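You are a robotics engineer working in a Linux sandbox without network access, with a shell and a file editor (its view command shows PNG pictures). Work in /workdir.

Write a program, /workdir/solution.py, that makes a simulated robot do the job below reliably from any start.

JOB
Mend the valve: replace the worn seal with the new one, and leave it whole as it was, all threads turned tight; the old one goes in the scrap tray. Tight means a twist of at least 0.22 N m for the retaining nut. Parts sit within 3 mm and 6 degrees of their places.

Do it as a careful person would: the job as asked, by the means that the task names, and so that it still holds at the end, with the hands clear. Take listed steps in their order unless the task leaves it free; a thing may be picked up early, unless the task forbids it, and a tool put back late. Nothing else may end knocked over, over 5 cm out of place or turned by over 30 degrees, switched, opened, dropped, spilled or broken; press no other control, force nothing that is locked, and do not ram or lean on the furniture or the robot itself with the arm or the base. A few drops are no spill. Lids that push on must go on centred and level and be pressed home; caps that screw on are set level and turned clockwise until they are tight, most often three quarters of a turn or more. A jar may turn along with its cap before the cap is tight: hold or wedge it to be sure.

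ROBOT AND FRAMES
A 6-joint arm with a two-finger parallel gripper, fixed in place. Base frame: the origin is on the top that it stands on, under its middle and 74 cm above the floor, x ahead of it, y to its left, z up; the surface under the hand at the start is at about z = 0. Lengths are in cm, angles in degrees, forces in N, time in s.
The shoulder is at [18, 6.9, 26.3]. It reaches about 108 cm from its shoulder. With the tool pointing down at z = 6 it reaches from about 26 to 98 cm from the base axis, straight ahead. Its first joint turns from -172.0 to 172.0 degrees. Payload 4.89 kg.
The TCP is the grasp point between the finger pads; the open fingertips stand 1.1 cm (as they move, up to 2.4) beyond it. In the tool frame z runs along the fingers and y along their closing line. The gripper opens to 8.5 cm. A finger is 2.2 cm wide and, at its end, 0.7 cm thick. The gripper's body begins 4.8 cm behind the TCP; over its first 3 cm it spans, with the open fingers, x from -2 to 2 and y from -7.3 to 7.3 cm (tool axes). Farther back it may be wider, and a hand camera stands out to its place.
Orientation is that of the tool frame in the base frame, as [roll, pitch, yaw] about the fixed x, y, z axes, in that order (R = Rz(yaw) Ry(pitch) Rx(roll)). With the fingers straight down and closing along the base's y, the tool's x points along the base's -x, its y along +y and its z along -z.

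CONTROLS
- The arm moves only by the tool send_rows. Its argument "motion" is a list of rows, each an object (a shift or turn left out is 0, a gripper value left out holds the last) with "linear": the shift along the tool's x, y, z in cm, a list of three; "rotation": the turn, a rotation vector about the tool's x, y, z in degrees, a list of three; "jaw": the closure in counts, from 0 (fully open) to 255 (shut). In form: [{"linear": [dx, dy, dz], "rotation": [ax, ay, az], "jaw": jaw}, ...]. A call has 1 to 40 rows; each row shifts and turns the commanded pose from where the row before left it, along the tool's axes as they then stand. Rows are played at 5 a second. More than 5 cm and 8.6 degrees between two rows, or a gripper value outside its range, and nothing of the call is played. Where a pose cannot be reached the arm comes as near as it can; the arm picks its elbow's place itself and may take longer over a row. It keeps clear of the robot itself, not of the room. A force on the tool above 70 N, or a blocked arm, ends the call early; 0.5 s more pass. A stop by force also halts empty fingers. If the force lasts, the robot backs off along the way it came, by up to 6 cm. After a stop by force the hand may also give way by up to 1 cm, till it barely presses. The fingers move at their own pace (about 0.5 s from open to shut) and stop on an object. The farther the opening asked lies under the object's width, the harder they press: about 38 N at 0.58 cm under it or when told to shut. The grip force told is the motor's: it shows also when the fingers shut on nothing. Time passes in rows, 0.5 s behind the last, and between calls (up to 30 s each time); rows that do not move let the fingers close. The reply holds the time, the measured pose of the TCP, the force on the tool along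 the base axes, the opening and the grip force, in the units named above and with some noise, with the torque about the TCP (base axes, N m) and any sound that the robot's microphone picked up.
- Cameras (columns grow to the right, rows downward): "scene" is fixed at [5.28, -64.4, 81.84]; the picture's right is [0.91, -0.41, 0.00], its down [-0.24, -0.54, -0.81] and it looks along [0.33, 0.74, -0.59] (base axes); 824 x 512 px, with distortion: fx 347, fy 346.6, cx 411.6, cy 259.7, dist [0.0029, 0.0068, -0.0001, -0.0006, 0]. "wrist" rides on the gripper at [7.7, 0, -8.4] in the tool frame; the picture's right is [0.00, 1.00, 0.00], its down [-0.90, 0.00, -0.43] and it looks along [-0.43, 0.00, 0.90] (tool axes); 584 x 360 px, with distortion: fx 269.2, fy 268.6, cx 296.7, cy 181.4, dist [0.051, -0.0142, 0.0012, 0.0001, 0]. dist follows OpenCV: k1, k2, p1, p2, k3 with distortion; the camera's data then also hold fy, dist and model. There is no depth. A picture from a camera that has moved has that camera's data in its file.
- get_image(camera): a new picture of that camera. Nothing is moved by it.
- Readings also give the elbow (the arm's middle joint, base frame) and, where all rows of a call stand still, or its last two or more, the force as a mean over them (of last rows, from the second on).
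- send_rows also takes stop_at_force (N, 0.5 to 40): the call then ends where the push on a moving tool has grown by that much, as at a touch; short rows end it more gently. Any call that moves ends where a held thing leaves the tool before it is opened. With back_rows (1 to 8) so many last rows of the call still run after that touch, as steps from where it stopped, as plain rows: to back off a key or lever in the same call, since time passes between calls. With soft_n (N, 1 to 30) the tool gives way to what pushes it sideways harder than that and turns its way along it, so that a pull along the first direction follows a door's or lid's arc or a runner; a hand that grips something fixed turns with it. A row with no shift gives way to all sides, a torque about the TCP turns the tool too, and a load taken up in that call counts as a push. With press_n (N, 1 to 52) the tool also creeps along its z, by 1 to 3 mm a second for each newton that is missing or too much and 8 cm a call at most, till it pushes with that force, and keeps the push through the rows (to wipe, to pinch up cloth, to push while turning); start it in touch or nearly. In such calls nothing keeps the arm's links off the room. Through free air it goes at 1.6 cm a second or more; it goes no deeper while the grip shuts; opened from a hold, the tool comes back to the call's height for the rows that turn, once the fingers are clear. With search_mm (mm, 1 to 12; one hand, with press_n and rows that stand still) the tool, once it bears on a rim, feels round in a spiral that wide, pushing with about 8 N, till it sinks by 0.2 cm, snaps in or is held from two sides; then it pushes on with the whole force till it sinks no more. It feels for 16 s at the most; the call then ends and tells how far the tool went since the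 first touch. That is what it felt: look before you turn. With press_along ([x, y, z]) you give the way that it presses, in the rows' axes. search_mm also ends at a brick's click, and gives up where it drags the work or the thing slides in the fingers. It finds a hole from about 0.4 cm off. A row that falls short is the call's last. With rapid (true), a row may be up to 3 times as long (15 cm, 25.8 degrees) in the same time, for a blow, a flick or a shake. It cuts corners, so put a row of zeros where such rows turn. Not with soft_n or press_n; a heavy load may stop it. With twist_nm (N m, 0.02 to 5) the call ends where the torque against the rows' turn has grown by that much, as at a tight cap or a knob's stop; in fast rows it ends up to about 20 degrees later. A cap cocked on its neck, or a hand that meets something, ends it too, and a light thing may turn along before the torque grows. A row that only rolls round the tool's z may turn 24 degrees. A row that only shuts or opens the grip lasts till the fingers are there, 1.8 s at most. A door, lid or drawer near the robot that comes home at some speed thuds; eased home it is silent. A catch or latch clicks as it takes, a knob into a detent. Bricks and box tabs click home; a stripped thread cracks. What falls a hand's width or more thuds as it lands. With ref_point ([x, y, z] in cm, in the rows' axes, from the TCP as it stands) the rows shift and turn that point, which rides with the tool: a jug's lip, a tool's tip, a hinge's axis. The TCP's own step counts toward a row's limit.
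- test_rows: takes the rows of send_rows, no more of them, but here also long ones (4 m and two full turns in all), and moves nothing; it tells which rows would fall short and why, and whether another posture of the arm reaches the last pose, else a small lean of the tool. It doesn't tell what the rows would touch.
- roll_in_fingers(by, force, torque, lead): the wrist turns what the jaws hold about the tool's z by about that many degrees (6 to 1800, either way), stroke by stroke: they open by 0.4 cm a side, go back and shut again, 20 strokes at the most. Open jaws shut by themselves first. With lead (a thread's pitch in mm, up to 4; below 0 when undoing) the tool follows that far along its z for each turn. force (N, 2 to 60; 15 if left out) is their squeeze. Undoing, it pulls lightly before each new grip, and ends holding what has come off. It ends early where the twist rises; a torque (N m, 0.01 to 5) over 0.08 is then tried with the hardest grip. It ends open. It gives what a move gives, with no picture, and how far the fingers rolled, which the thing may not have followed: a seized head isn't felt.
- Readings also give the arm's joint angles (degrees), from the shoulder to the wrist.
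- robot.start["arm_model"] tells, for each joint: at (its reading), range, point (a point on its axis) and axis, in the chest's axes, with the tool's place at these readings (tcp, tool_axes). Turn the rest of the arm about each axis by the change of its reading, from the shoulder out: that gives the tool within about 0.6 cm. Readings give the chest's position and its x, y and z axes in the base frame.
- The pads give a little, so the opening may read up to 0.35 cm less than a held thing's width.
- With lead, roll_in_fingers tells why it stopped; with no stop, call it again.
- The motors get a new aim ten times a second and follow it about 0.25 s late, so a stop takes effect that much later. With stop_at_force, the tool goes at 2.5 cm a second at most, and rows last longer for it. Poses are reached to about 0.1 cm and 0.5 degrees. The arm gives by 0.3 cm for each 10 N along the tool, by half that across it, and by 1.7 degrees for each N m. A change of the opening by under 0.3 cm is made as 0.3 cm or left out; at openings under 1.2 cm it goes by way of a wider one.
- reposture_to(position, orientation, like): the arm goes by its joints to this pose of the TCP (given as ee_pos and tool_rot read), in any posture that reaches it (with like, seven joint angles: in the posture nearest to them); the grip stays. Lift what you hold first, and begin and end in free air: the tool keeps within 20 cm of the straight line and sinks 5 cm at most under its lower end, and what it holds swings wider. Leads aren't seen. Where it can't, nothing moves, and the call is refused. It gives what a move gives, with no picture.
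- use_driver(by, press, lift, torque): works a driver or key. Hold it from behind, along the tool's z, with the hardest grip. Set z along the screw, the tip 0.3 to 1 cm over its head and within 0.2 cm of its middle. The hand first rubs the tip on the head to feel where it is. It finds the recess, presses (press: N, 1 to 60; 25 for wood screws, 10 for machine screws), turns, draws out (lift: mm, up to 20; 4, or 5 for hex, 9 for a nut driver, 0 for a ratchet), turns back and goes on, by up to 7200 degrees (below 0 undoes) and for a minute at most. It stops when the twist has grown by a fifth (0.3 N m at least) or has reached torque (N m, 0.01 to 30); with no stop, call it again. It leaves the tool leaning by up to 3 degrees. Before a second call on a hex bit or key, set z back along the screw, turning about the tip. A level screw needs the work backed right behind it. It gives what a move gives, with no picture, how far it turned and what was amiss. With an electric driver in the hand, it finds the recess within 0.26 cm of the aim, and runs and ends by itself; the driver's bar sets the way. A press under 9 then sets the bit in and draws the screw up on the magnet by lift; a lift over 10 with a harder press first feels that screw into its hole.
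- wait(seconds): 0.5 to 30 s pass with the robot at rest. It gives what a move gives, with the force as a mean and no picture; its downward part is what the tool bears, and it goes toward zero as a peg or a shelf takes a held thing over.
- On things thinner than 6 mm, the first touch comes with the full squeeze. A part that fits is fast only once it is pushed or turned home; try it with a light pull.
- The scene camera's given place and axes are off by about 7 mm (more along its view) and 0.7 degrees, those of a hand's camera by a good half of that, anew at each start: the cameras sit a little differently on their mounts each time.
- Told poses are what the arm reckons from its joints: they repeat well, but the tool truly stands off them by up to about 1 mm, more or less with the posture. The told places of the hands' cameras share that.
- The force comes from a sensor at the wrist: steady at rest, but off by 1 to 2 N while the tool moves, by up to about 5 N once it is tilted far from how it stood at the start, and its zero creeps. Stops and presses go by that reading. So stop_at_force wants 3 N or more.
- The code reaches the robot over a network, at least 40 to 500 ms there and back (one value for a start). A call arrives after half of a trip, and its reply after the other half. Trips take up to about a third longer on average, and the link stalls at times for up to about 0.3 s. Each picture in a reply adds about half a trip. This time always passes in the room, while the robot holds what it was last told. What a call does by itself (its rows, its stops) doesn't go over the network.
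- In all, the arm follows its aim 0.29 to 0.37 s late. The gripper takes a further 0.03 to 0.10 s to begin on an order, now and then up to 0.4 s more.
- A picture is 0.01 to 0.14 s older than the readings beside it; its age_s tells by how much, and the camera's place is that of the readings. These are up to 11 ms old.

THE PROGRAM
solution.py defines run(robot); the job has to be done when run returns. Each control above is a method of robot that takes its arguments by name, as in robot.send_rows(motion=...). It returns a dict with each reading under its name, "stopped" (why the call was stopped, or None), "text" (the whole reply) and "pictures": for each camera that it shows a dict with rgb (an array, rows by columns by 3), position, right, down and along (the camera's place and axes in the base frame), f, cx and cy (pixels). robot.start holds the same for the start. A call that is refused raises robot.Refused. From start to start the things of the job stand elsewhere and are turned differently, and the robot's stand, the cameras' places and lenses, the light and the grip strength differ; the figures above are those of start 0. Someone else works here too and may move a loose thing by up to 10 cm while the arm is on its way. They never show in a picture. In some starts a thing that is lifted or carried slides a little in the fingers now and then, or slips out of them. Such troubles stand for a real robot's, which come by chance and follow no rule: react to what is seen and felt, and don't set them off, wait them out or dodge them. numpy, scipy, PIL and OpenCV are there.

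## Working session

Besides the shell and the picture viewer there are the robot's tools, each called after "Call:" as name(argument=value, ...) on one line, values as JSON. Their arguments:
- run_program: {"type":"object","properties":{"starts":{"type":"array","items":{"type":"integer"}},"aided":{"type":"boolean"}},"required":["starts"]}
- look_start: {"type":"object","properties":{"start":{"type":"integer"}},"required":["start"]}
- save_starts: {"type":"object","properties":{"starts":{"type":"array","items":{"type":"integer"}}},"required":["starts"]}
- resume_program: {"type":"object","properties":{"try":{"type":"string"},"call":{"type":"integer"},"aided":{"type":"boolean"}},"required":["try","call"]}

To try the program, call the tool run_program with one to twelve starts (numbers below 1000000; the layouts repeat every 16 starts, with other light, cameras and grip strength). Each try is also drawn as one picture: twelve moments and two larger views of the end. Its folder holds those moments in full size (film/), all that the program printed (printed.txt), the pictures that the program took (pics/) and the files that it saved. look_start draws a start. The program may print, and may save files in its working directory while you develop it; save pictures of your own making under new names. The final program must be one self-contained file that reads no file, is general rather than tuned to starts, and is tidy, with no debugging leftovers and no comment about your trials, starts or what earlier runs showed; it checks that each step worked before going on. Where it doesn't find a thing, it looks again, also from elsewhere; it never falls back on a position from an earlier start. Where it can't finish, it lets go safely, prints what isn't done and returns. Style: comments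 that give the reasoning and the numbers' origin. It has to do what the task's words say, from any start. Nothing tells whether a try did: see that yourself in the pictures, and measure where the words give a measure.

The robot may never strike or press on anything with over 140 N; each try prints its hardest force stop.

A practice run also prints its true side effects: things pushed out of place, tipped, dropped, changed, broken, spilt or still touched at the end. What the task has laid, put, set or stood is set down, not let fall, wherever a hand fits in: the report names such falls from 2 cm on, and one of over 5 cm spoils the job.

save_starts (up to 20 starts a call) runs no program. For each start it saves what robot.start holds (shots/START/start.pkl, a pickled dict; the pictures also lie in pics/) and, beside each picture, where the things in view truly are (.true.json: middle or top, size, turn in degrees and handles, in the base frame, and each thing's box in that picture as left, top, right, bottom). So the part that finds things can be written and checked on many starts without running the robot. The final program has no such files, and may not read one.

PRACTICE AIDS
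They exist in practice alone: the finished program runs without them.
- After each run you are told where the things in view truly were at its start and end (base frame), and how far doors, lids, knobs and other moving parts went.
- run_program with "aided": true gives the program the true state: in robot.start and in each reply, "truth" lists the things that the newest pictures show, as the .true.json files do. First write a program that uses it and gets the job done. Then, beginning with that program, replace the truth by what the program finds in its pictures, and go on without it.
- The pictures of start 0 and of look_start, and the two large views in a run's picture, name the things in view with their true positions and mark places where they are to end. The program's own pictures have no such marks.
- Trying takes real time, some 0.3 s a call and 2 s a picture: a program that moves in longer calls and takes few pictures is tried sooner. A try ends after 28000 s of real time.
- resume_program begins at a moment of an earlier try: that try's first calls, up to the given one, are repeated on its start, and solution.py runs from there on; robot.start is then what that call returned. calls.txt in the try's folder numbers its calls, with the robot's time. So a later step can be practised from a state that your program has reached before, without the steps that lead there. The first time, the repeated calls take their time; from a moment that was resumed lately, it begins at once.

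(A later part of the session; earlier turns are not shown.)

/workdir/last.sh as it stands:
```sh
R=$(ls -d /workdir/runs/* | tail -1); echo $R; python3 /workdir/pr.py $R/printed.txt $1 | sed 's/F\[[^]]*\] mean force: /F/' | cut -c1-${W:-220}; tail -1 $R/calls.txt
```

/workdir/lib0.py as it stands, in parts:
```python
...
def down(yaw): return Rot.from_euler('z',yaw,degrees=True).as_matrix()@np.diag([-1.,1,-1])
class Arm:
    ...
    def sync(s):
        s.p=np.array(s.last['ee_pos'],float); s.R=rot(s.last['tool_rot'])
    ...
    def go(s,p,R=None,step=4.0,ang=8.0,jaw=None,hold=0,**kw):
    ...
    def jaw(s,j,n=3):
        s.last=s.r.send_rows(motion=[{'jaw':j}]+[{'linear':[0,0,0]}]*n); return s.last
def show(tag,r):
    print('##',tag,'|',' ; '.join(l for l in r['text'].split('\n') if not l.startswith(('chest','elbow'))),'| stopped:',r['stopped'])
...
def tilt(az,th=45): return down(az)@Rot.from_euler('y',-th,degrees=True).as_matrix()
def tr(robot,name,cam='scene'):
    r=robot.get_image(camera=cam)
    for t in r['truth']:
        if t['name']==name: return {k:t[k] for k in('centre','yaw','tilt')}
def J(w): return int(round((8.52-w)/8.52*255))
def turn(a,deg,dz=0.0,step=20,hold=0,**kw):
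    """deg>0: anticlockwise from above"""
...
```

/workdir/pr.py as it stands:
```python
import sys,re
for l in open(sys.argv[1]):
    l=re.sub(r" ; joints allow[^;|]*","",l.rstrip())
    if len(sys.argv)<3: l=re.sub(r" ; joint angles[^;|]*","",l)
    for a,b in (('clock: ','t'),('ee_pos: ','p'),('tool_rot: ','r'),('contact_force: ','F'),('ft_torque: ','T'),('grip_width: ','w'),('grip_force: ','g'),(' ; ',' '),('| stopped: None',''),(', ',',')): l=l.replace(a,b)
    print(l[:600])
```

View /workdir/v/a.png

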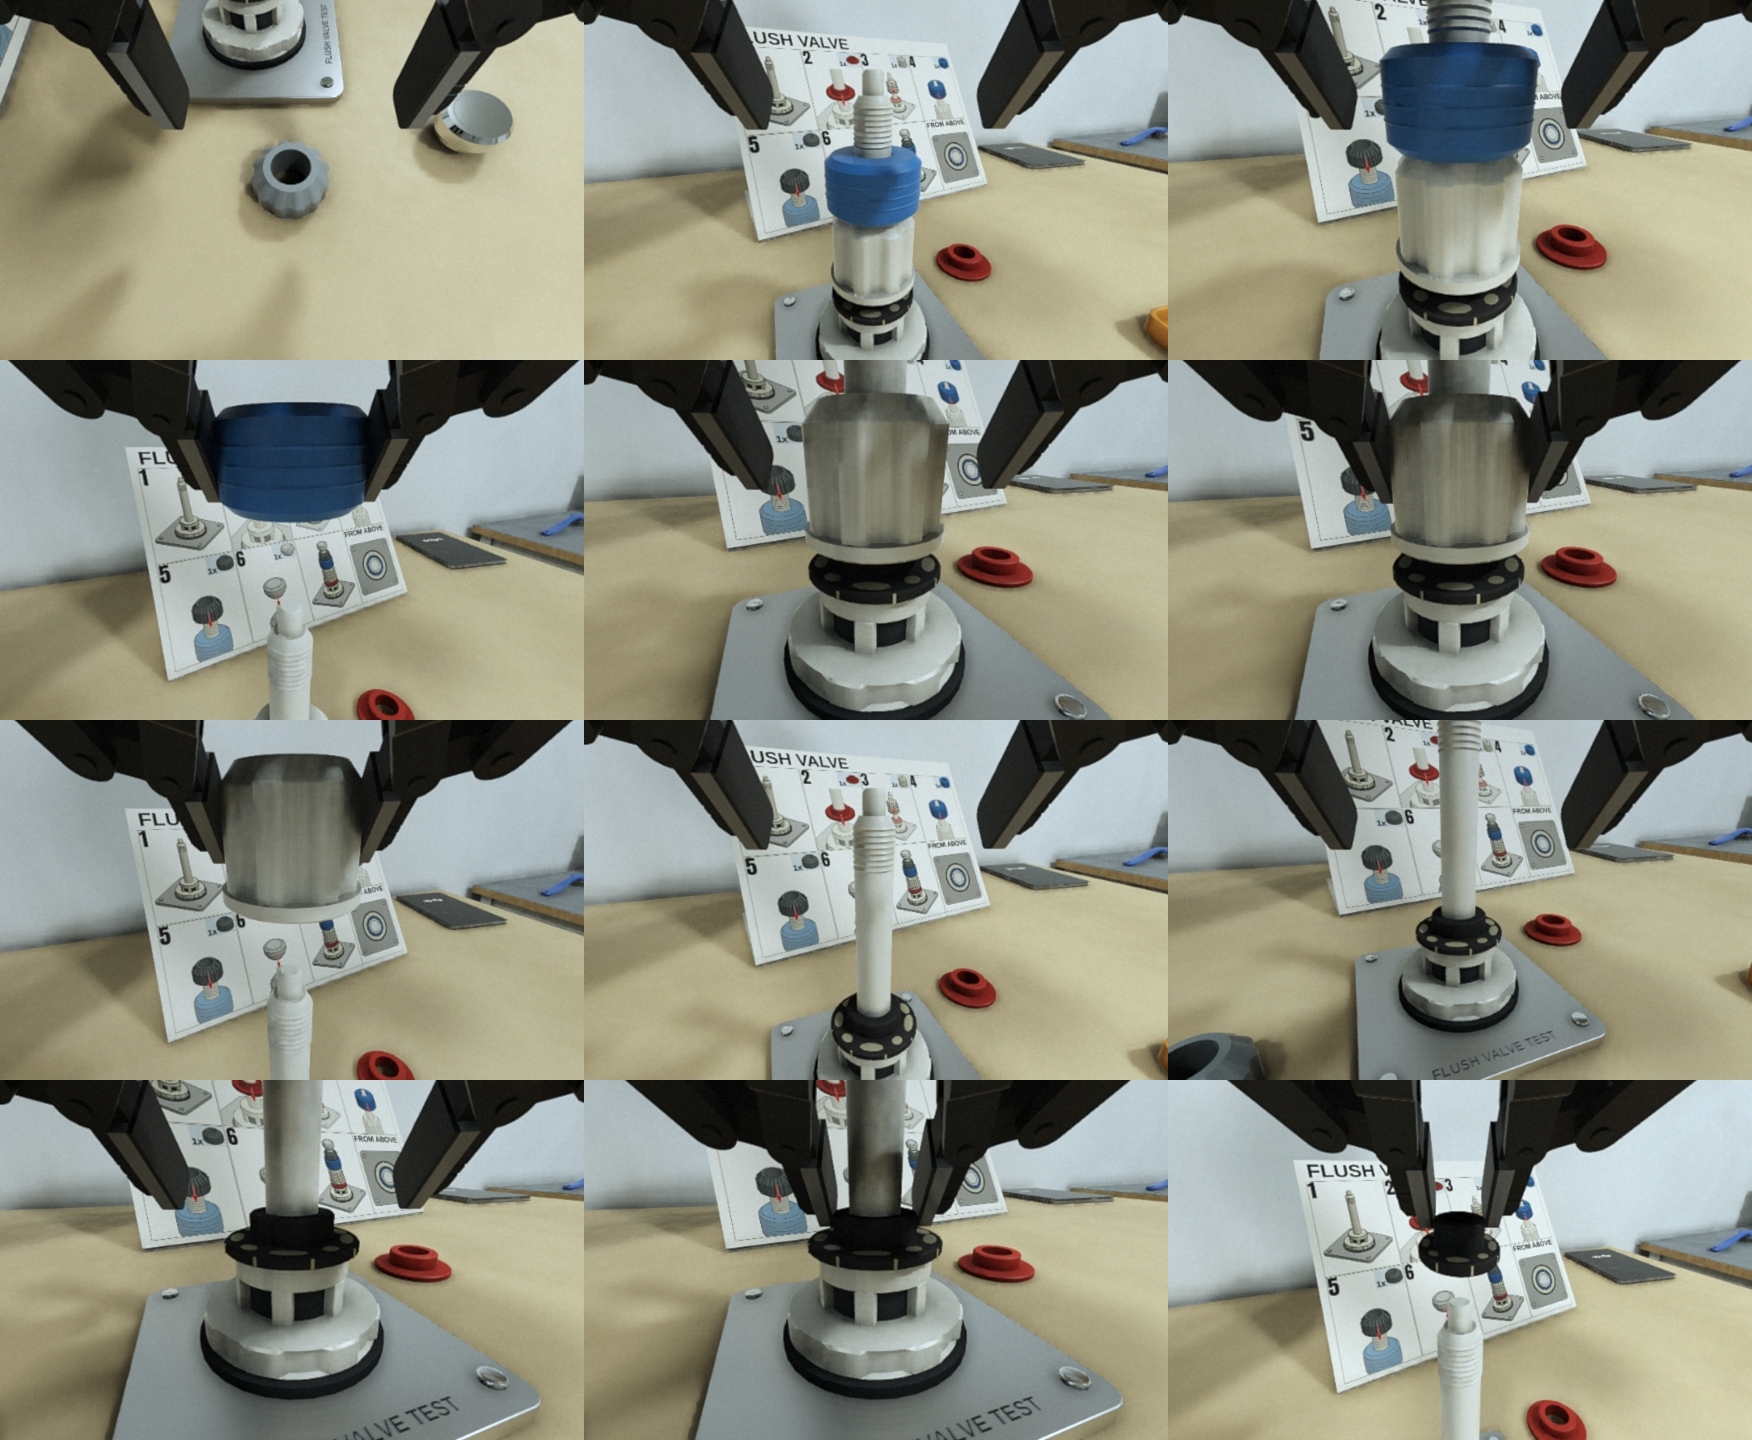

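```bash
cd /workdir; cat > body.py <<'E'
def run(robot):
    a=Arm(robot)
    V=np.array([50,-3.2,0.])
    az=70; u=np.array([np.cos(np.radians(az)),np.sin(np.radians(az)),0]); Z=np.array([0,0,1.])
    a.go(a.p,tilt(az))
    for w in (2.6,2.9,3.2): show('w',a.jaw(J(w),3)); 
    T=np.array([75.2,-15.3,0])-0.83*u
    a.go(T+26*Z); a.go(T+5*Z)
    show('set',a.go(T+2.5*Z,step=0.2,stop_at_force=4)); a.jaw(J(5)); a.go(a.p+8*Z); print(tr(robot,'worn seal','wrist'))
    S=np.array([62.9,2.4,0])-0.83*u
    a.go(S+12*Z,jaw=J(6)); robot.get_image(camera='wrist')
    a.go(S+4.5*Z); show('touch',a.go(S+2.0*Z,step=0.2,stop_at_force=4))
    a.go(S+3.1*Z); robot.get_image(camera='wrist')
    for w in (4.0,3.65,3.3): show('w',a.jaw(J(w),3))
    a.go(S+7*Z,step=1); print(tr(robot,'new seal','wrist'))
    a.go(S+26*Z); g=V-0.83*u
    a.go(g+26*Z);a.go(g+24*Z,hold=2);print(tr(robot,'new seal','wrist'))
    for k in range(14): 
        show('dn',a.go(a.p-0.5*Z,step=0.25,hold=2,stop_at_force=15))
        if k in(6,9,13): print(tr(robot,'new seal','wrist'))
E
cat lib0.py body.py > solution.py
```

```text
(no output)
```

Call:
resume_program(try="009_start4", call=185, aided=true)

```text
start 4: the program ran to its end; ended at 498 s after 42 calls; force stops 0; side effects: valve seal is still touched; picture: runs/010_start4/film.png
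truly, at the start (base frame, cm): new seal middle [62.9, 2.4, 0.8], turned -66.0 degrees; piston middle [50.0, -3.2, 9.2], turned 0.0 degrees; float middle [50.0, -3.2, 13.6], turned 0.0 degrees; retaining nut middle [50.0, -3.2, 16.7], turned 0.0 degrees; flush button middle [50.0, -3.2, 20.0], turned 0.0 degrees; worn seal middle [50.0, -3.2, 5.8], turned 0.0 degrees; valve scrap top [75.2, -15.3, 0.4], turned -7.0 degrees
truly, at the end (base frame, cm): new seal middle [49.9, -3.1, 19.1], turned -65.0 degrees; piston middle [62.2, -21.6, 2.6], turned -1.0 degrees; float middle [50.1, -21.6, 1.8], turned -1.0 degrees; retaining nut middle [36.1, -6.0, 1.4], turned -114.0 degrees; flush button middle [40.0, -18.0, 1.3], turned 0.0 degrees; worn seal middle [50.1, -3.2, 17.4], turned 1.0 degrees; valve scrap top [75.2, -15.3, 0.4], turned -7.0 degrees; scrap tray middle [75.2, -15.3, 1.1], turned -7.0 degrees; leaflet middle [60.8, 27.2, 13.3], turned 8.0 degrees
_width: 3.48 ; grip_force: 5.8 ; joint angles: [-46.7, 3.7, 0.0, 129.0, 107.5, 49.9, -125.9] ; joints allow a turn about the tool's z of: [300.0, -50.0] ; stopped in row 4: the force on the tool changed by as much as was asked; the commanded pose now lies on the row's line, as far along as the tool got | stopped: stopped in row 4: the force on the tool changed by as much as was asked; the commanded pose now lies on the row's line, as far along as the tool got
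## dn | clock: 493.6 ; ee_pos: [49.55, -3.95, 21.16] ; tool_rot: [179.8, 46.1, -110.1] ; contact_force: [-1.4, 0.7, 0.7] ; mean force: [-4.39, 3.61, 16.18] ; ft_torque: [0.0, -0.16, -0.16] ; grip_width: 3.48 ; grip_force: 5.2 ; joint angles: [-46.7, 3.7, 0.0, 129.0, 107.5, 49.9, -125.9] ; joints allow a turn about the tool's z of: [300.0, -50.0] ; stopped in row 4: the force on the tool changed by as much as was asked; the commanded pose now lies on the row's line, as far along as the tool got | stopped: stopped in row 4: the force on the tool changed by as much as was asked; the commanded pose now lies on the row's line, as far along as the tool got
## dn | clock: 495.3 ; ee_pos: [49.55, -3.95, 21.15] ; tool_rot: [179.8, 46.1, -110.1] ; contact_force: [-1.5, 1.0, 0.5] ; mean force: [-4.44, 3.63, 16.35] ; ft_torque: [-0.02, -0.17, -0.16] ; grip_width: 3.48 ; grip_force: 5.6 ; joint angles: [-46.7, 3.7, 0.0, 129.0, 107.5, 49.9, -125.9] ; joints allow a turn about the tool's z of: [300.0, -50.0] ; stopped in row 4: the force on the tool changed by as much as was asked; the commanded pose now lies on the row's line, as far along as the tool got | stopped: stopped in row 4: the force on the tool changed by as much as was asked; the commanded pose now lies on the row's line, as far along as the tool got
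## dn | clock: 497.0 ; ee_pos: [49.55, -3.95, 21.15] ; tool_rot: [179.8, 46.1, -110.1] ; contact_force: [-1.5, 0.9, 0.8] ; mean force: [-4.33, 3.55, 16.37] ; ft_torque: [0.02, -0.16, -0.14] ; grip_width: 3.48 ; grip_force: 5.9 ; joint angles: [-46.7, 3.7, 0.0, 129.0, 107.5, 49.9, -125.9] ; joints allow a turn about the tool's z of: [300.0, -50.0] ; stopped in row 4: the force on the tool changed by as much as was asked; the commanded pose now lies on the row's line, as far along as the tool got | stopped: stopped in row 4: the force on the tool changed by as much as was asked; the commanded pose now lies on the row's line, as far along as the tool got
{'centre': [49.9, -3.1, 19.1], 'yaw': -65.0, 'tilt': 4}
```

```bash
cd /workdir; W=150 bash last.sh; cat > up.py <<'E'
import sys,glob
from PIL import Image
R=sys.argv[1]; n0=int(sys.argv[2]); n1=int(sys.argv[3]) if len(sys.argv)>3 else 9999
fs=[f for f in sorted(glob.glob(R+'/pics/*_wrist.png')) if n0<=int(f.split('/')[-1].split('_')[0])<=n1]
print([f.split('/')[-1][:3] for f in fs])
S=Image.new('RGB',(584*3,360*((len(fs)+2)//3)))
for k,f in enumerate(fs): S.paste(Image.open(f).rotate(180),((k%3)*584,(k//3)*360))
S.save('/workdir/v/a.png')
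E
python3 up.py $(ls -d /workdir/runs/* | tail -1) 228
```

```text
/workdir/runs/010_start4
## w | t426.8 p[49.65,-4.01,25.93] r[-179.9,44.8,-109.9] F[-1.97,0.4,-0.87] T[0.1,-0.2,-0.19] w2.6 g0.0
## w | t428.7 p[49.65,-4.01,25.93] r[-179.9,44.8,-109.9] F[-1.99,0.36,-0.85] T[0.09,-0.2,-0.19] w2.89 g0.0
## w | t430.7 p[49.65,-4.01,25.93] r[-179.9,44.8,-109.9] F[-1.98,0.36,-0.9] T[0.08,-0.18,-0.17] w3.2 g0.0
## set | t439.6 p[75.02,-16.12,2.84] r[-180.0,44.8,-110.0] F[-2.1,0.6,0.4] T[-0.01,-0.14,-0.16] w3.2 g0.0; stopped in row 13: the force on the tool ch
{'centre': [50.0,-3.3,18.9],'yaw': 2.0,'tilt': 5}
## touch | t452.5 p[62.63,1.59,2.12] r[-180.0,44.8,-110.0] F[-1.9,0.6,0.5] T[-0.03,-0.13,-0.16] w6.01 g0.1; stopped in row 13: the force on the tool c
## w | t456.7 p[62.57,1.64,3.06] r[-180.0,44.8,-109.9] F[-1.85,0.63,-1.1] T[0.05,-0.2,-0.19] w4.0 g0.0
## w | t458.7 p[62.57,1.65,3.05] r[-180.0,44.8,-109.9] F[-1.85,0.65,-1.09] T[0.07,-0.2,-0.18] w3.6 g0.1
## w | t460.6 p[62.57,1.64,3.06] r[-180.0,44.8,-109.9] F[-1.8,0.66,-0.9] T[0.09,-0.22,-0.2] w3.31 g1.2
{'centre': [62.8,2.5,4.6],'yaw': -66.0,'tilt': 0}
{'centre': [49.9,-3.1,21.5],'yaw': -66.0,'tilt': 0}
## dn | t471.8 p[49.64,-3.92,23.49] r[-180.0,44.8,-109.9] F[-1.76,0.51,-0.24] T[-0.01,-0.13,-0.12] w3.31 g0.3
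## dn | t473.7 p[49.66,-3.94,22.99] r[-179.9,44.8,-109.9] F[-1.85,0.49,0.4] T[-0.06,-0.17,-0.19] w3.31 g1.0
## dn | t475.7 p[49.61,-3.95,22.53] r[179.9,44.9,-110.0] F[-2.87,1.22,3.18] T[-0.01,-0.12,-0.15] w3.48 g6.0
## dn | t477.6 p[49.56,-3.91,22.17] r[179.7,45.0,-110.2] F[-5.05,2.67,8.75] T[0.13,-0.03,-0.13] w3.48 g6.3
## dn | t479.6 p[49.56,-3.92,21.88] r[179.5,45.3,-110.3] F[-7.0,4.87,15.25] T[0.28,-0.01,-0.13] w3.45 g7.1
## dn | t481.5 p[49.53,-3.9,21.51] r[179.6,45.5,-110.3] F[-7.7,6.19,20.45] T[0.33,-0.07,-0.16] w3.45 g6.2
## dn | t483.5 p[49.56,-3.9,21.21] r[179.7,45.6,-110.2] F[-8.5,6.98,28.59] T[0.36,-0.06,-0.08] w3.45 g6.1
{'centre': [49.8,-3.1,19.1],'yaw': -64.0,'tilt': 5}
## dn | t486.0 p[49.56,-3.94,21.16] r[179.8,46.0,-110.2] F[-10.83,9.21,43.1] T[-0.01,-0.16,-0.17] w3.48 g6.2; stopped in row 4: the force on the tool 
## dn | t487.7 p[49.55,-3.94,21.16] r[179.8,46.1,-110.1] F[-4.43,3.36,16.15] T[-0.01,-0.19,-0.19] w3.48 g6.5; stopped in row 4: the force on the tool 
## dn | t489.4 p[49.55,-3.94,21.16] r[179.8,46.1,-110.1] F[-4.48,3.57,16.03] T[0.02,-0.18,-0.17] w3.48 g5.5; stopped in row 4: the force on the tool c
{'centre': [49.9,-3.1,19.1],'yaw': -65.0,'tilt': 4}
## dn | t491.9 p[49.55,-3.95,21.16] r[179.8,46.1,-110.1] F[-4.36,3.53,15.54] T[0.03,-0.18,-0.17] w3.48 g5.8; stopped in row 4: the force on the tool c
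## dn | t493.6 p[49.55,-3.95,21.16] r[179.8,46.1,-110.1] F[-4.39,3.61,16.18] T[0.0,-0.16,-0.16] w3.48 g5.2; stopped in row 4: the force on the tool ch
## dn | t495.3 p[49.55,-3.95,21.15] r[179.8,46.1,-110.1] F[-4.44,3.63,16.35] T[-0.02,-0.17,-0.16] w3.48 g5.6; stopped in row 4: the force on the tool 
## dn | t497.0 p[49.55,-3.95,21.15] r[179.8,46.1,-110.1] F[-4.33,3.55,16.37] T[0.02,-0.16,-0.14] w3.48 g5.9; stopped in row 4: the force on the tool c
{'centre': [49.9,-3.1,19.1],'yaw': -65.0,'tilt': 4}
227 497.5 s get_image
['229', '239', '242', '246', '251', '255', '264', '268', '274']
```

View /workdir/v/a.png

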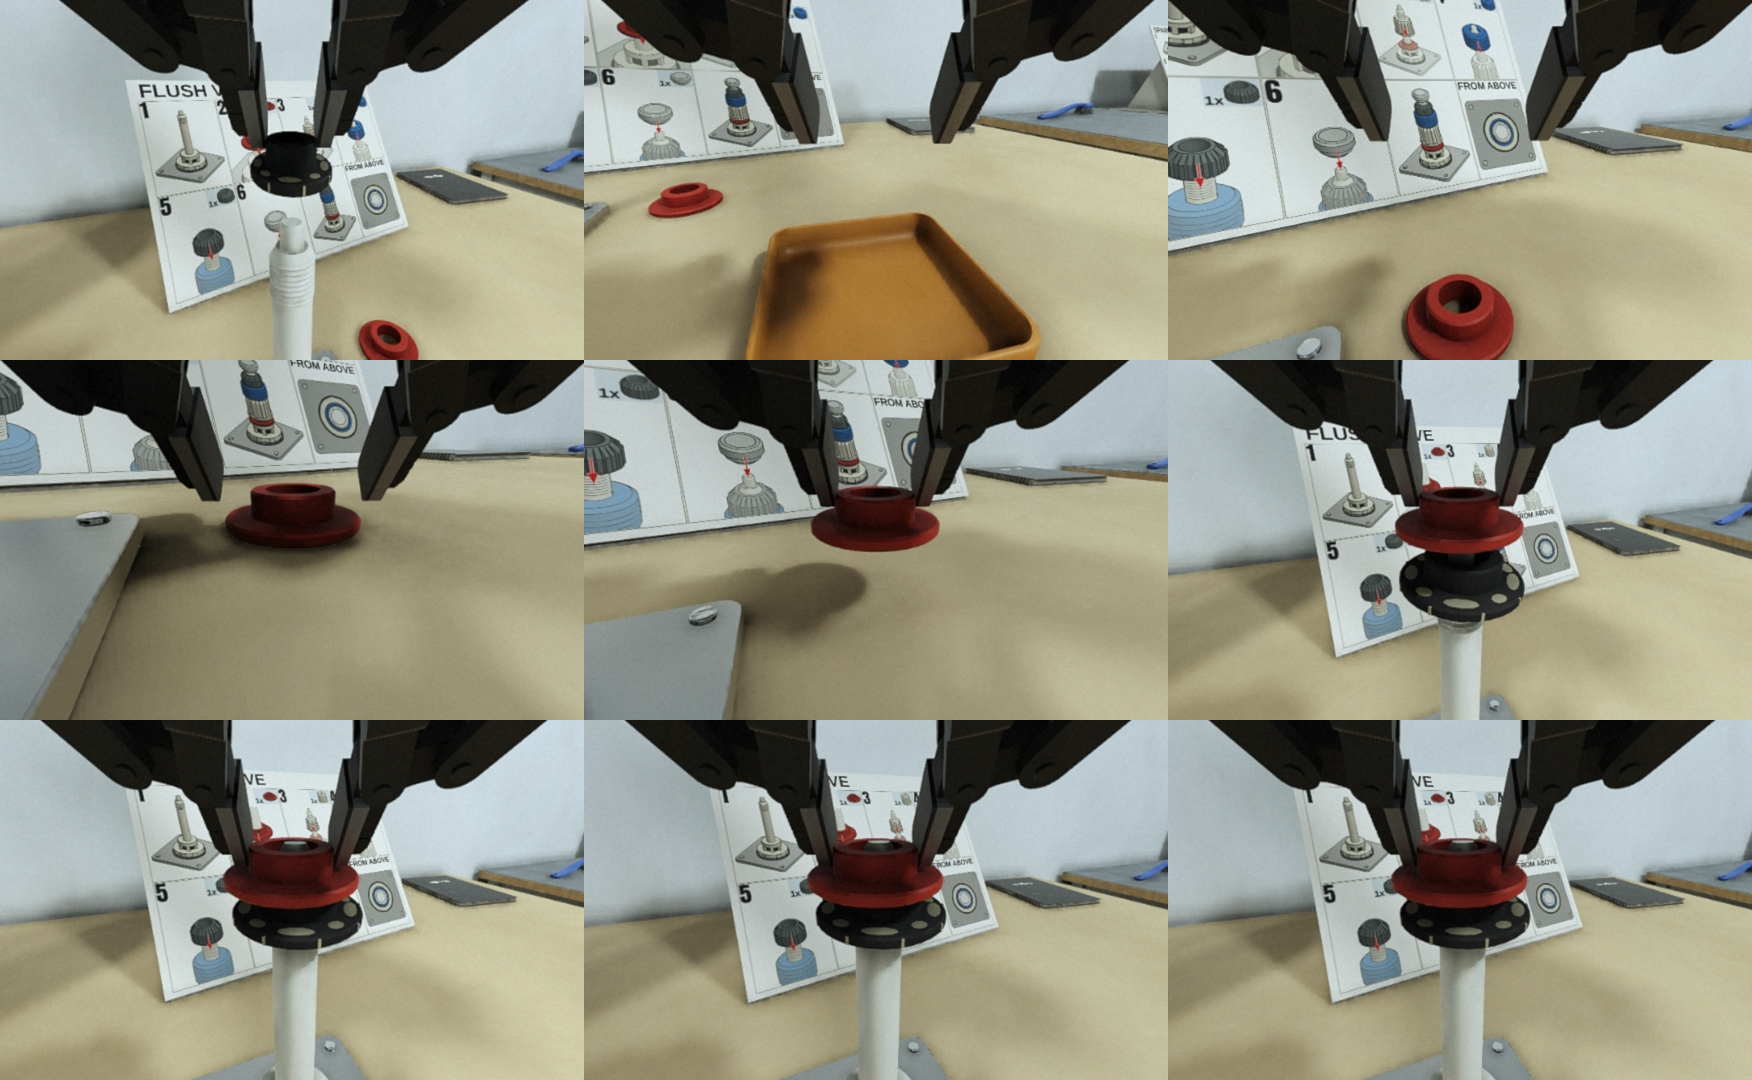

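```bash
cd /workdir; cat > body.py <<'E'
def run(robot):
    a=Arm(robot)
    V=np.array([50,-3.2,0.])
    az=70; u=np.array([np.cos(np.radians(az)),np.sin(np.radians(az)),0]); Z=np.array([0,0,1.])
    a.go(a.p,tilt(az))
    T=np.array([75.2,-15.3,0])-0.83*u
    a.go(T+26*Z); a.go(T+5*Z)
    show('set',a.go(T+2.5*Z,step=0.2,stop_at_force=4)); a.jaw(J(5)); a.go(a.p+8*Z); print(tr(robot,'worn seal','wrist'))
    S=np.array([62.9,2.4,0])-0.83*u
    a.go(S+12*Z,jaw=J(6))
    a.go(S+3.0*Z)
    for w in (3.9,3.1): show('w',a.jaw(J(w),3))
    a.go(S+7*Z,step=1); show('w',robot.wait(seconds=3));print(tr(robot,'new seal','wrist'))
    a.go(S+26*Z); g=V-0.83*u
    a.go(g+26*Z);a.go(g+23*Z,hold=2);print(tr(robot,'new seal','wrist'))
    for k in range(10): 
        show('dn',a.go(a.p-0.4*Z,step=0.2,hold=2))
        if a.last['mean force'][2]>30: break
        if k in(5,9): print(tr(robot,'new seal','wrist'))
    for k in range(5): 
        show('dn',a.go(a.p-2*Z,step=0.4,hold=2))
        if a.last['mean force'][2]>30: break
    for k in range(9): 
        show('dn',a.go(a.p-0.25*Z,step=0.4,hold=2))
        if a.last['mean force'][2]>30: break
    print(tr(robot,'new seal','wrist'))
    a.jaw(J(6));a.go(a.p+3*Z-3*u);print(tr(robot,'new seal','wrist'))
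E
cat lib0.py body.py > solution.py; sed -i 's/^def show(tag,r):/def show(tag,r):\n    print("##",tag,r["clock"],r["ee_pos"],r["tool_rot"],"F",r.get("mean force",r["contact_force"]),"T",r["ft_torque"],"w",r["grip_width"],"g",r["grip_force"],[l[:150] for l in r["text"].split("\\n") if l.startswith(("heard","out of","fingers","search","press","it "))],(r["stopped"] or "")[:90],file=LOG); return/' lib0.py; sed -i '1a LOG=open("log.txt","w",buffering=1)\nimport builtins\ndef print(*a,**k): k["file"]=LOG; builtins.print(*a,**k)' lib0.py; cat lib0.py body.py > solution.py; cat > last.sh <<'E'
R=$(ls -d /workdir/runs/* | tail -1); echo $R; cat $R/log.txt | sed 's/, /,/g' | cut -c1-${W:-220}; tail -5 $R/printed.txt; tail -1 $R/calls.txt
E
```

```text
(no output)
```

Call:
resume_program(try="009_start4", call=185, aided=true)

```text
start 4: the program ran to its end; ended at 515 s after 48 calls; force stops 0; side effects: none; picture: runs/011_start4/film.png
truly, at the start (base frame, cm): new seal middle [62.9, 2.4, 0.8], turned -66.0 degrees; piston middle [50.0, -3.2, 9.2], turned 0.0 degrees; float middle [50.0, -3.2, 13.6], turned 0.0 degrees; retaining nut middle [50.0, -3.2, 16.7], turned 0.0 degrees; flush button middle [50.0, -3.2, 20.0], turned 0.0 degrees; worn seal middle [50.0, -3.2, 5.8], turned 0.0 degrees; valve scrap top [75.2, -15.3, 0.4], turned -7.0 degrees
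truly, at the end (base frame, cm): new seal middle [50.0, -3.2, 5.8], turned -66.0 degrees; piston middle [62.2, -21.6, 2.6], turned -1.0 degrees; float middle [50.1, -21.6, 1.8], turned -1.0 degrees; retaining nut middle [36.1, -6.0, 1.4], turned -114.0 degrees; flush button middle [40.0, -18.0, 1.3], turned 0.0 degrees; worn seal middle [75.3, -15.3, 1.2], turned -2.0 degrees; valve scrap top [75.2, -15.3, 0.4], turned -7.0 degrees; scrap tray middle [75.2, -15.3, 1.1], turned -7.0 degrees; leaflet middle [60.8, 27.2, 13.3], turned 8.0 degrees
```

```bash
cd /workdir; W=150 bash last.sh; python3 up.py $(ls -d /workdir/runs/* | tail -1) 230
```

```text
/workdir/runs/011_start4
## set 432.8 [75.0,-16.22,3.86] [-180.0,44.8,-110.0] F [-1.9,0.8,0.4] T [-0.06,-0.12,-0.15] w 2.2 g 41.5 [] stopped in row 9: the force on the tool ch
{'centre': [75.3,-15.3,1.2],'yaw': -2.0,'tilt': 0}
## w 443.4 [62.57,1.7,3.0] [180.0,44.8,-109.9] F [-1.76,0.38,-0.08] T [-0.02,-0.15,-0.14] w 3.87 g 0.2 [] 
## w 445.6 [62.57,1.69,3.03] [180.0,44.8,-109.9] F [-1.99,0.2,0.79] T [-0.02,-0.17,-0.16] w 3.12 g 1.4 [] 
## w 451.5 [62.57,1.69,6.97] [180.0,44.8,-109.9] F [-1.69,0.84,-1.11] T [0.02,-0.18,-0.19] w 3.12 g 0.6 [] 
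{'centre': [62.9,2.4,4.7],'yaw': -66.0,'tilt': 0}
{'centre': [49.9,-3.2,20.8],'yaw': -66.0,'tilt': 0}
## dn 460.7 [49.67,-3.93,22.57] [-180.0,44.8,-109.9] F [-1.77,0.68,-0.28] T [-0.04,-0.14,-0.15] w 3.12 g 1.5 [] 
## dn 462.7 [49.67,-3.94,22.2] [-179.9,44.8,-109.9] F [-1.84,0.75,-0.13] T [-0.05,-0.16,-0.17] w 3.48 g 13.3 [] 
## dn 464.6 [49.67,-3.93,21.81] [-180.0,44.8,-109.9] F [-1.97,0.71,-0.29] T [-0.06,-0.15,-0.18] w 3.48 g 14.0 [] 
## dn 466.6 [49.66,-3.92,21.4] [-180.0,44.8,-109.9] F [-1.53,0.34,-0.22] T [0.03,-0.13,-0.13] w 3.48 g 13.9 [] 
## dn 468.5 [49.65,-3.97,21.08] [-180.0,44.8,-110.0] F [-2.48,1.22,2.45] T [0.01,-0.14,-0.17] w 3.48 g 13.8 [] 
## dn 470.5 [49.71,-3.97,20.85] [-179.8,45.0,-109.9] F [-2.11,1.76,8.59] T [0.08,-0.21,-0.17] w 3.48 g 14.5 [] 
{'centre': [50.0,-3.2,18.6],'yaw': -66.0,'tilt': 0}
## dn 473.2 [49.74,-3.98,20.48] [-179.9,45.0,-109.9] F [-3.2,2.3,8.5] T [0.11,-0.21,-0.19] w 3.48 g 14.1 [] 
## dn 475.1 [49.74,-3.98,20.05] [-179.9,45.0,-109.9] F [-3.14,2.43,8.46] T [0.1,-0.13,-0.14] w 3.48 g 14.3 [] 
## dn 477.1 [49.74,-3.96,19.66] [180.0,45.0,-110.0] F [-3.29,2.38,8.78] T [0.05,-0.13,-0.14] w 3.48 g 14.4 [] 
## dn 479.0 [49.75,-3.99,19.31] [-179.9,45.0,-109.9] F [-3.42,2.31,8.76] T [0.07,-0.12,-0.14] w 3.48 g 13.8 [] 
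{'centre': [50.0,-3.2,17.1],'yaw': -66.0,'tilt': 0}
## dn 482.2 [49.74,-3.98,17.31] [-179.9,45.0,-109.9] F [-3.24,2.41,8.64] T [0.08,-0.13,-0.15] w 3.48 g 13.7 [] 
## dn 484.8 [49.72,-3.97,15.3] [-179.9,45.1,-109.9] F [-2.46,3.17,8.6] T [0.09,-0.16,-0.15] w 3.48 g 14.1 [] 
## dn 487.4 [49.77,-3.98,13.3] [180.0,45.0,-110.0] F [-3.81,2.58,8.72] T [0.09,-0.15,-0.16] w 3.48 g 14.1 [] 
## dn 489.9 [49.76,-4.0,11.37] [180.0,45.1,-109.9] F [-3.21,2.85,8.64] T [0.08,-0.17,-0.16] w 3.48 g 13.8 [] 
## dn 492.5 [49.75,-3.96,9.39] [180.0,45.1,-109.9] F [-2.97,2.55,8.88] T [0.08,-0.17,-0.17] w 3.48 g 14.0 [] 
## dn 494.3 [49.72,-4.02,9.1] [-179.9,45.2,-109.9] F [-1.73,3.79,8.93] T [0.09,-0.18,-0.17] w 3.48 g 13.6 [] 
## dn 496.0 [49.73,-3.98,8.83] [-179.9,45.1,-109.9] F [-2.66,2.5,8.59] T [0.11,-0.17,-0.16] w 3.48 g 13.7 [] 
## dn 497.8 [49.75,-3.99,8.57] [-179.9,45.2,-109.9] F [-1.62,3.88,8.8] T [0.09,-0.18,-0.16] w 3.48 g 13.7 [] 
## dn 499.5 [49.73,-3.99,8.3] [-179.9,45.2,-109.9] F [-1.75,3.54,8.78] T [0.11,-0.18,-0.16] w 3.48 g 14.1 [] 
## dn 501.3 [49.71,-3.99,8.07] [-179.9,45.2,-109.9] F [-1.92,3.61,8.55] T [0.15,-0.23,-0.19] w 3.48 g 13.2 [] 
## dn 503.1 [49.72,-3.98,7.99] [180.0,45.2,-110.0] F [-4.13,3.53,15.67] T [0.14,-0.13,-0.19] w 3.48 g 14.2 [] 
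## dn 504.8 [49.73,-4.01,7.9] [179.9,45.4,-110.1] F [-4.4,4.54,20.74] T [0.2,-0.14,-0.18] w 3.48 g 14.9 [] 
## dn 506.6 [49.73,-4.02,7.89] [179.9,45.6,-110.1] F [-6.44,5.06,29.1] T [0.27,-0.1,-0.17] w 3.48 g 14.4 [] 
## dn 508.3 [49.73,-4.03,7.88] [179.9,45.9,-110.1] F [-7.76,6.48,39.2] T [0.42,-0.1,-0.11] w 3.48 g 14.9 [] 
{'centre': [50.0,-3.2,5.8],'yaw': -66.0,'tilt': 0}
{'centre': [50.0,-3.2,5.8],'yaw': -66.0,'tilt': 0}
233 514.1 s get_image
['230', '237', '245', '249', '257', '262', '278', '281']
```

View /workdir/v/a.png

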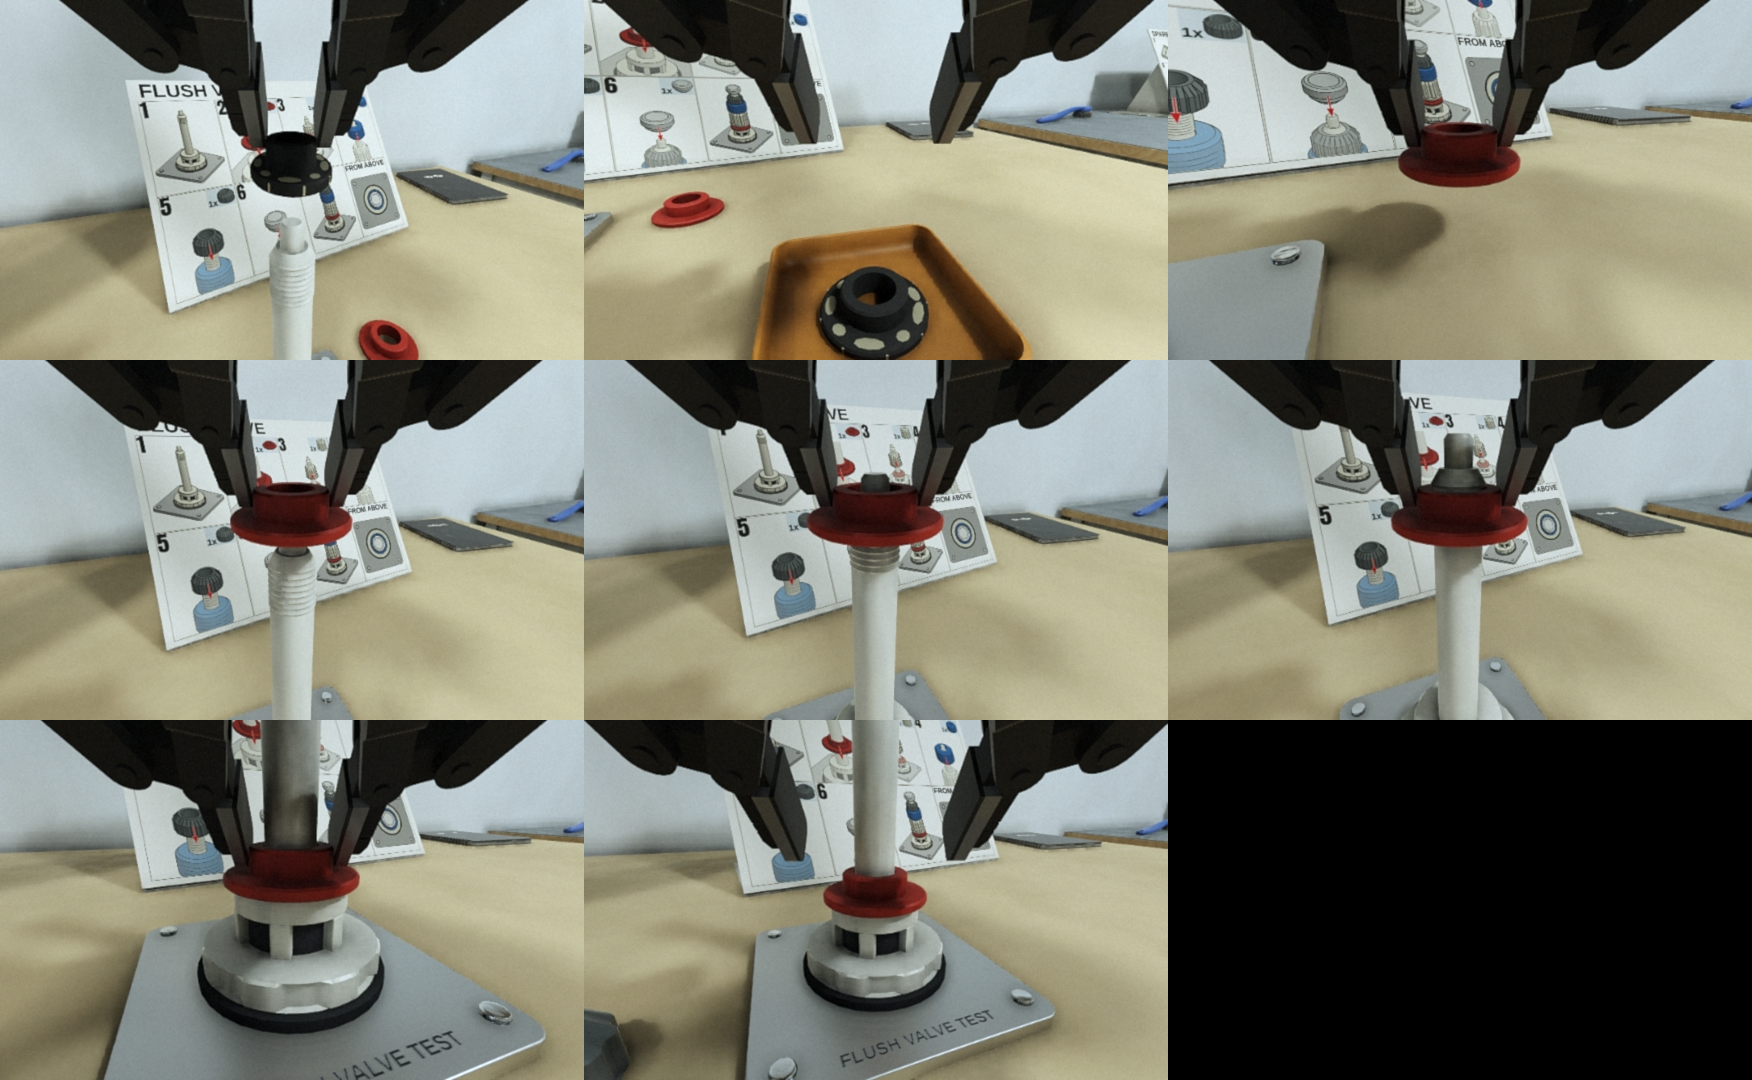

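```bash
cd /workdir; cat > body.py <<'E'
def run(robot):
    a=Arm(robot)
    V=np.array([50,-3.2,0.])
    az=70; u=np.array([np.cos(np.radians(az)),np.sin(np.radians(az)),0]); Z=np.array([0,0,1.])
    a.go(a.p-3*u+3*Z,tilt(az),jaw=0); a.go([a.p[0],a.p[1],27])
    for name,z,foot,park in (('piston',10.0,6.6,[62.2,-21.6,0]),('float',13.9,11.8,[50.1,-21.6,0])):
        P=np.array(park)-0.4*u+(z-foot)*Z
        a.go([P[0],P[1],27]); a.go(P+7*Z-3*u);robot.get_image(camera='wrist'); a.go(P,step=1,hold=2);robot.get_image(camera='wrist')
        show('grip',a.jaw(255,4))
        a.go([P[0],P[1],27]); g=V-0.4*u+z*Z
        a.go([g[0],g[1],27]); a.go(g+(21-foot)*Z,hold=2); print(tr(robot,name,'wrist'))
        show('dn',a.go(g+(17-foot)*Z,step=0.3,stop_at_force=8))
        show('dn',a.go(g-0.5*Z,step=0.4,stop_at_force=8))
        a.jaw(0); a.go(a.p-5*u+5*Z); print(tr(robot,name,'wrist')); a.go([a.p[0],a.p[1],27])
    a.go([40,-6,30],down(0)); a.go([36.1,-6,10]);robot.get_image(camera='wrist'); a.go([36.1,-6,2.5],step=1,hold=2)
    show('grip',a.jaw(255,4));robot.get_image(camera='wrist')
    a.go([36.1,-6,26]); a.go(V+26*Z,down(140)); a.go(V+23.5*Z,hold=2); print(tr(robot,'retaining nut','wrist'))
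    show('dn',a.go(V+18*Z,step=0.2,stop_at_force=5)); print(tr(robot,'retaining nut','wrist'))
    for k in range(5): show('t',turn(a,-60,dz=-0.04,hold=2))
    print(tr(robot,'retaining nut','wrist'))
    for k in range(8):
        r=a.last=robot.roll_in_fingers(by=720,force=20,lead=2,torque=0.3); a.sync(); show('roll',r); print(r['text'])
        print(tr(robot,'retaining nut','wrist'))
        if r['stopped']: break
E
cat lib0.py body.py > solution.py
```

```text
(no output)
```

Call:
resume_program(try="011_start4", call=233, aided=true)

```text
start 4: the program ran to its end; ended at 795 s after 58 calls; force stops 0; side effects: none; picture: runs/012_start4/film.png
truly, at the start (base frame, cm): new seal middle [62.9, 2.4, 0.8], turned -66.0 degrees; piston middle [50.0, -3.2, 9.2], turned 0.0 degrees; float middle [50.0, -3.2, 13.6], turned 0.0 degrees; retaining nut middle [50.0, -3.2, 16.7], turned 0.0 degrees; flush button middle [50.0, -3.2, 20.0], turned 0.0 degrees; worn seal middle [50.0, -3.2, 5.8], turned 0.0 degrees; valve scrap top [75.2, -15.3, 0.4], turned -7.0 degrees
truly, at the end (base frame, cm): new seal middle [50.0, -3.2, 5.8], turned -66.0 degrees; piston middle [61.6, -14.4, 2.6], turned 5.0 degrees; float middle [50.0, -3.2, 8.4], turned -7.0 degrees; retaining nut middle [50.0, -3.2, 16.7], turned 92.0 degrees; flush button middle [40.0, -18.0, 1.3], turned 0.0 degrees; worn seal middle [75.3, -15.3, 1.2], turned -2.0 degrees; valve scrap top [75.2, -15.3, 0.4], turned -7.0 degrees; leaflet middle [60.8, 27.2, 13.3], turned 8.0 degrees; scrap tray middle [75.2, -15.3, 1.1], turned -7.0 degrees
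```

```bash
cd /workdir; W=250 bash last.sh | grep -vE "^(clock|ee_pos|tool_rot|contact|ft_|grip_|joint|elbow|chest)"
```

```text
/workdir/runs/012_start4
## grip 529.6 [62.15,-21.89,3.44] [179.9,44.9,-109.8] F [-1.94,0.52,0.04] T [-0.01,-0.16,-0.16] w 0.0 g 33.4 [] 
{'centre': [61.6,-14.4,2.6],'yaw': 5.0,'tilt': 0}
## dn 539.9 [49.96,-3.41,22.21] [179.9,45.0,-109.8] F [-1.9,0.7,0.1] T [0.02,-0.19,-0.17] w 0.0 g 33.4 [] stopped in row 11: the force on the tool changed by as much as was asked; the commanded po
## dn 541.4 [49.95,-3.41,22.21] [179.9,45.0,-109.8] F [-1.6,1.8,0.4] T [0.03,-0.2,-0.19] w 0.0 g 34.0 [] stopped in row 3: the force on the tool changed by as much as was asked; the commanded pos
{'centre': [61.6,-14.4,2.6],'yaw': 5.0,'tilt': 0}
## grip 558.8 [49.92,-22.06,2.2] [179.9,45.0,-109.8] F [-1.95,0.46,0.24] T [-0.05,-0.15,-0.18] w 5.68 g 41.6 [] 
{'centre': [50.0,-3.1,22.8],'yaw': -1.0,'tilt': 0}
## dn 570.0 [49.84,-3.68,19.27] [179.9,44.9,-109.8] F [-2.1,0.8,0.0] T [-0.08,-0.16,-0.17] w 5.68 g 42.3 [] 
## dn 574.1 [49.84,-3.67,13.52] [179.9,45.0,-109.8] F [-2.1,0.7,-0.1] T [-0.05,-0.18,-0.19] w 5.68 g 41.7 [] 
{'centre': [50.0,-3.2,8.4],'yaw': -7.0,'tilt': 0}
## grip 592.4 [36.08,-6.1,2.58] [-179.7,0.0,179.8] F [-0.27,-0.51,2.65] T [0.17,0.01,-0.01] w 4.76 g 41.1 [] 
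{'centre': [49.9,-3.3,22.4],'yaw': 27.0,'tilt': 0}
## dn 608.7 [50.0,-3.25,19.1] [-179.7,0.0,-40.0] F [-0.4,-0.5,0.2] T [0.09,-0.06,0.0] w 4.76 g 41.4 [] stopped in row 25: the force on the tool changed by as much as was asked; the commanded po
{'centre': [50.0,-3.2,18.0],'yaw': 27.0,'tilt': 0}
## t 611.6 [50.0,-3.28,19.2] [-179.9,0.0,-100.2] F [0.12,-0.72,0.43] T [0.12,0.02,-0.01] w 4.76 g 41.2 [] 
## t 613.7 [49.98,-3.26,19.18] [-179.9,-0.1,-160.0] F [-0.05,0.14,0.51] T [0.08,0.04,0.01] w 4.76 g 41.9 [] 
## t 615.9 [49.95,-3.24,19.14] [-180.0,0.1,139.8] F [-0.96,1.69,0.68] T [0.19,0.01,0.0] w 4.76 g 41.5 [] 
## t 618.0 [49.98,-3.24,19.12] [179.9,-0.4,80.0] F [0.26,4.23,0.74] T [0.11,-0.04,-0.01] w 4.76 g 41.4 [] 
## t 620.2 [50.01,-3.21,19.06] [-179.8,-0.1,20.1] F [1.69,2.76,0.86] T [0.21,-0.09,0.03] w 4.76 g 41.2 [] 
{'centre': [50.0,-3.2,17.8],'yaw': 88.0,'tilt': 0}
## roll 673.9 [50.03,-3.21,18.7] [-179.2,0.1,20.1] F [0.08,-0.84,0.9] T [0.1,-0.01,0.0] w 6.99 g 0.0 ['fingers rolled: 720.0'] 
mean force: [0.08,-0.84,0.9]
fingers rolled: 720.0
strokes: 5
{'centre': [50.0,-3.2,17.4],'yaw': 89.0,'tilt': 0}
## roll 728.9 [50.04,-3.18,18.37] [-179.3,0.3,20.0] F [-0.06,-0.76,0.6] T [0.14,-0.02,-0.01] w 7.05 g 0.1 ['fingers rolled: 720.0'] 
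mean force: [-0.06,-0.76,0.6]
fingers rolled: 720.0
strokes: 5
{'centre': [50.0,-3.2,17.1],'yaw': 94.0,'tilt': 0}
## roll 793.9 [50.01,-3.16,18.15] [-179.6,-0.4,77.7] F [0.2,-0.49,0.81] T [0.08,0.02,0.0] w 6.84 g 0.0 ['fingers rolled: 666.0'] the twist at the wrist rose to the torque asked for
mean force: [0.2,-0.49,0.81]
fingers rolled: 666.0
strokes: 6
stopped: the twist at the wrist rose to the torque asked for
{'centre': [50.0,-3.2,16.7],'yaw': 92.0,'tilt': 0}
291 794.3 s get_image
```

```bash
cd /workdir; python3 up.py runs/012_start4 282 320; cat > body.py <<'E'
def run(robot):
    a=Arm(robot)
    a.go(a.p+[0,0,-0.2])
    show('g',a.jaw(255,4))
    def tz():
        T=[robot.wait(seconds=0.5)['ft_torque'][2] for _ in range(5)]
        return T
    print(tz())
    for k in range(16):
        show('t',turn(a,-3 if k<10 else -6,hold=2)); print(tz(),tr(robot,'retaining nut','wrist') if k%4==3 else '')
E
cat lib0.py body.py > solution.py
```

```text
['282', '288', '290', '295', '300', '305', '307', '312', '317']
```

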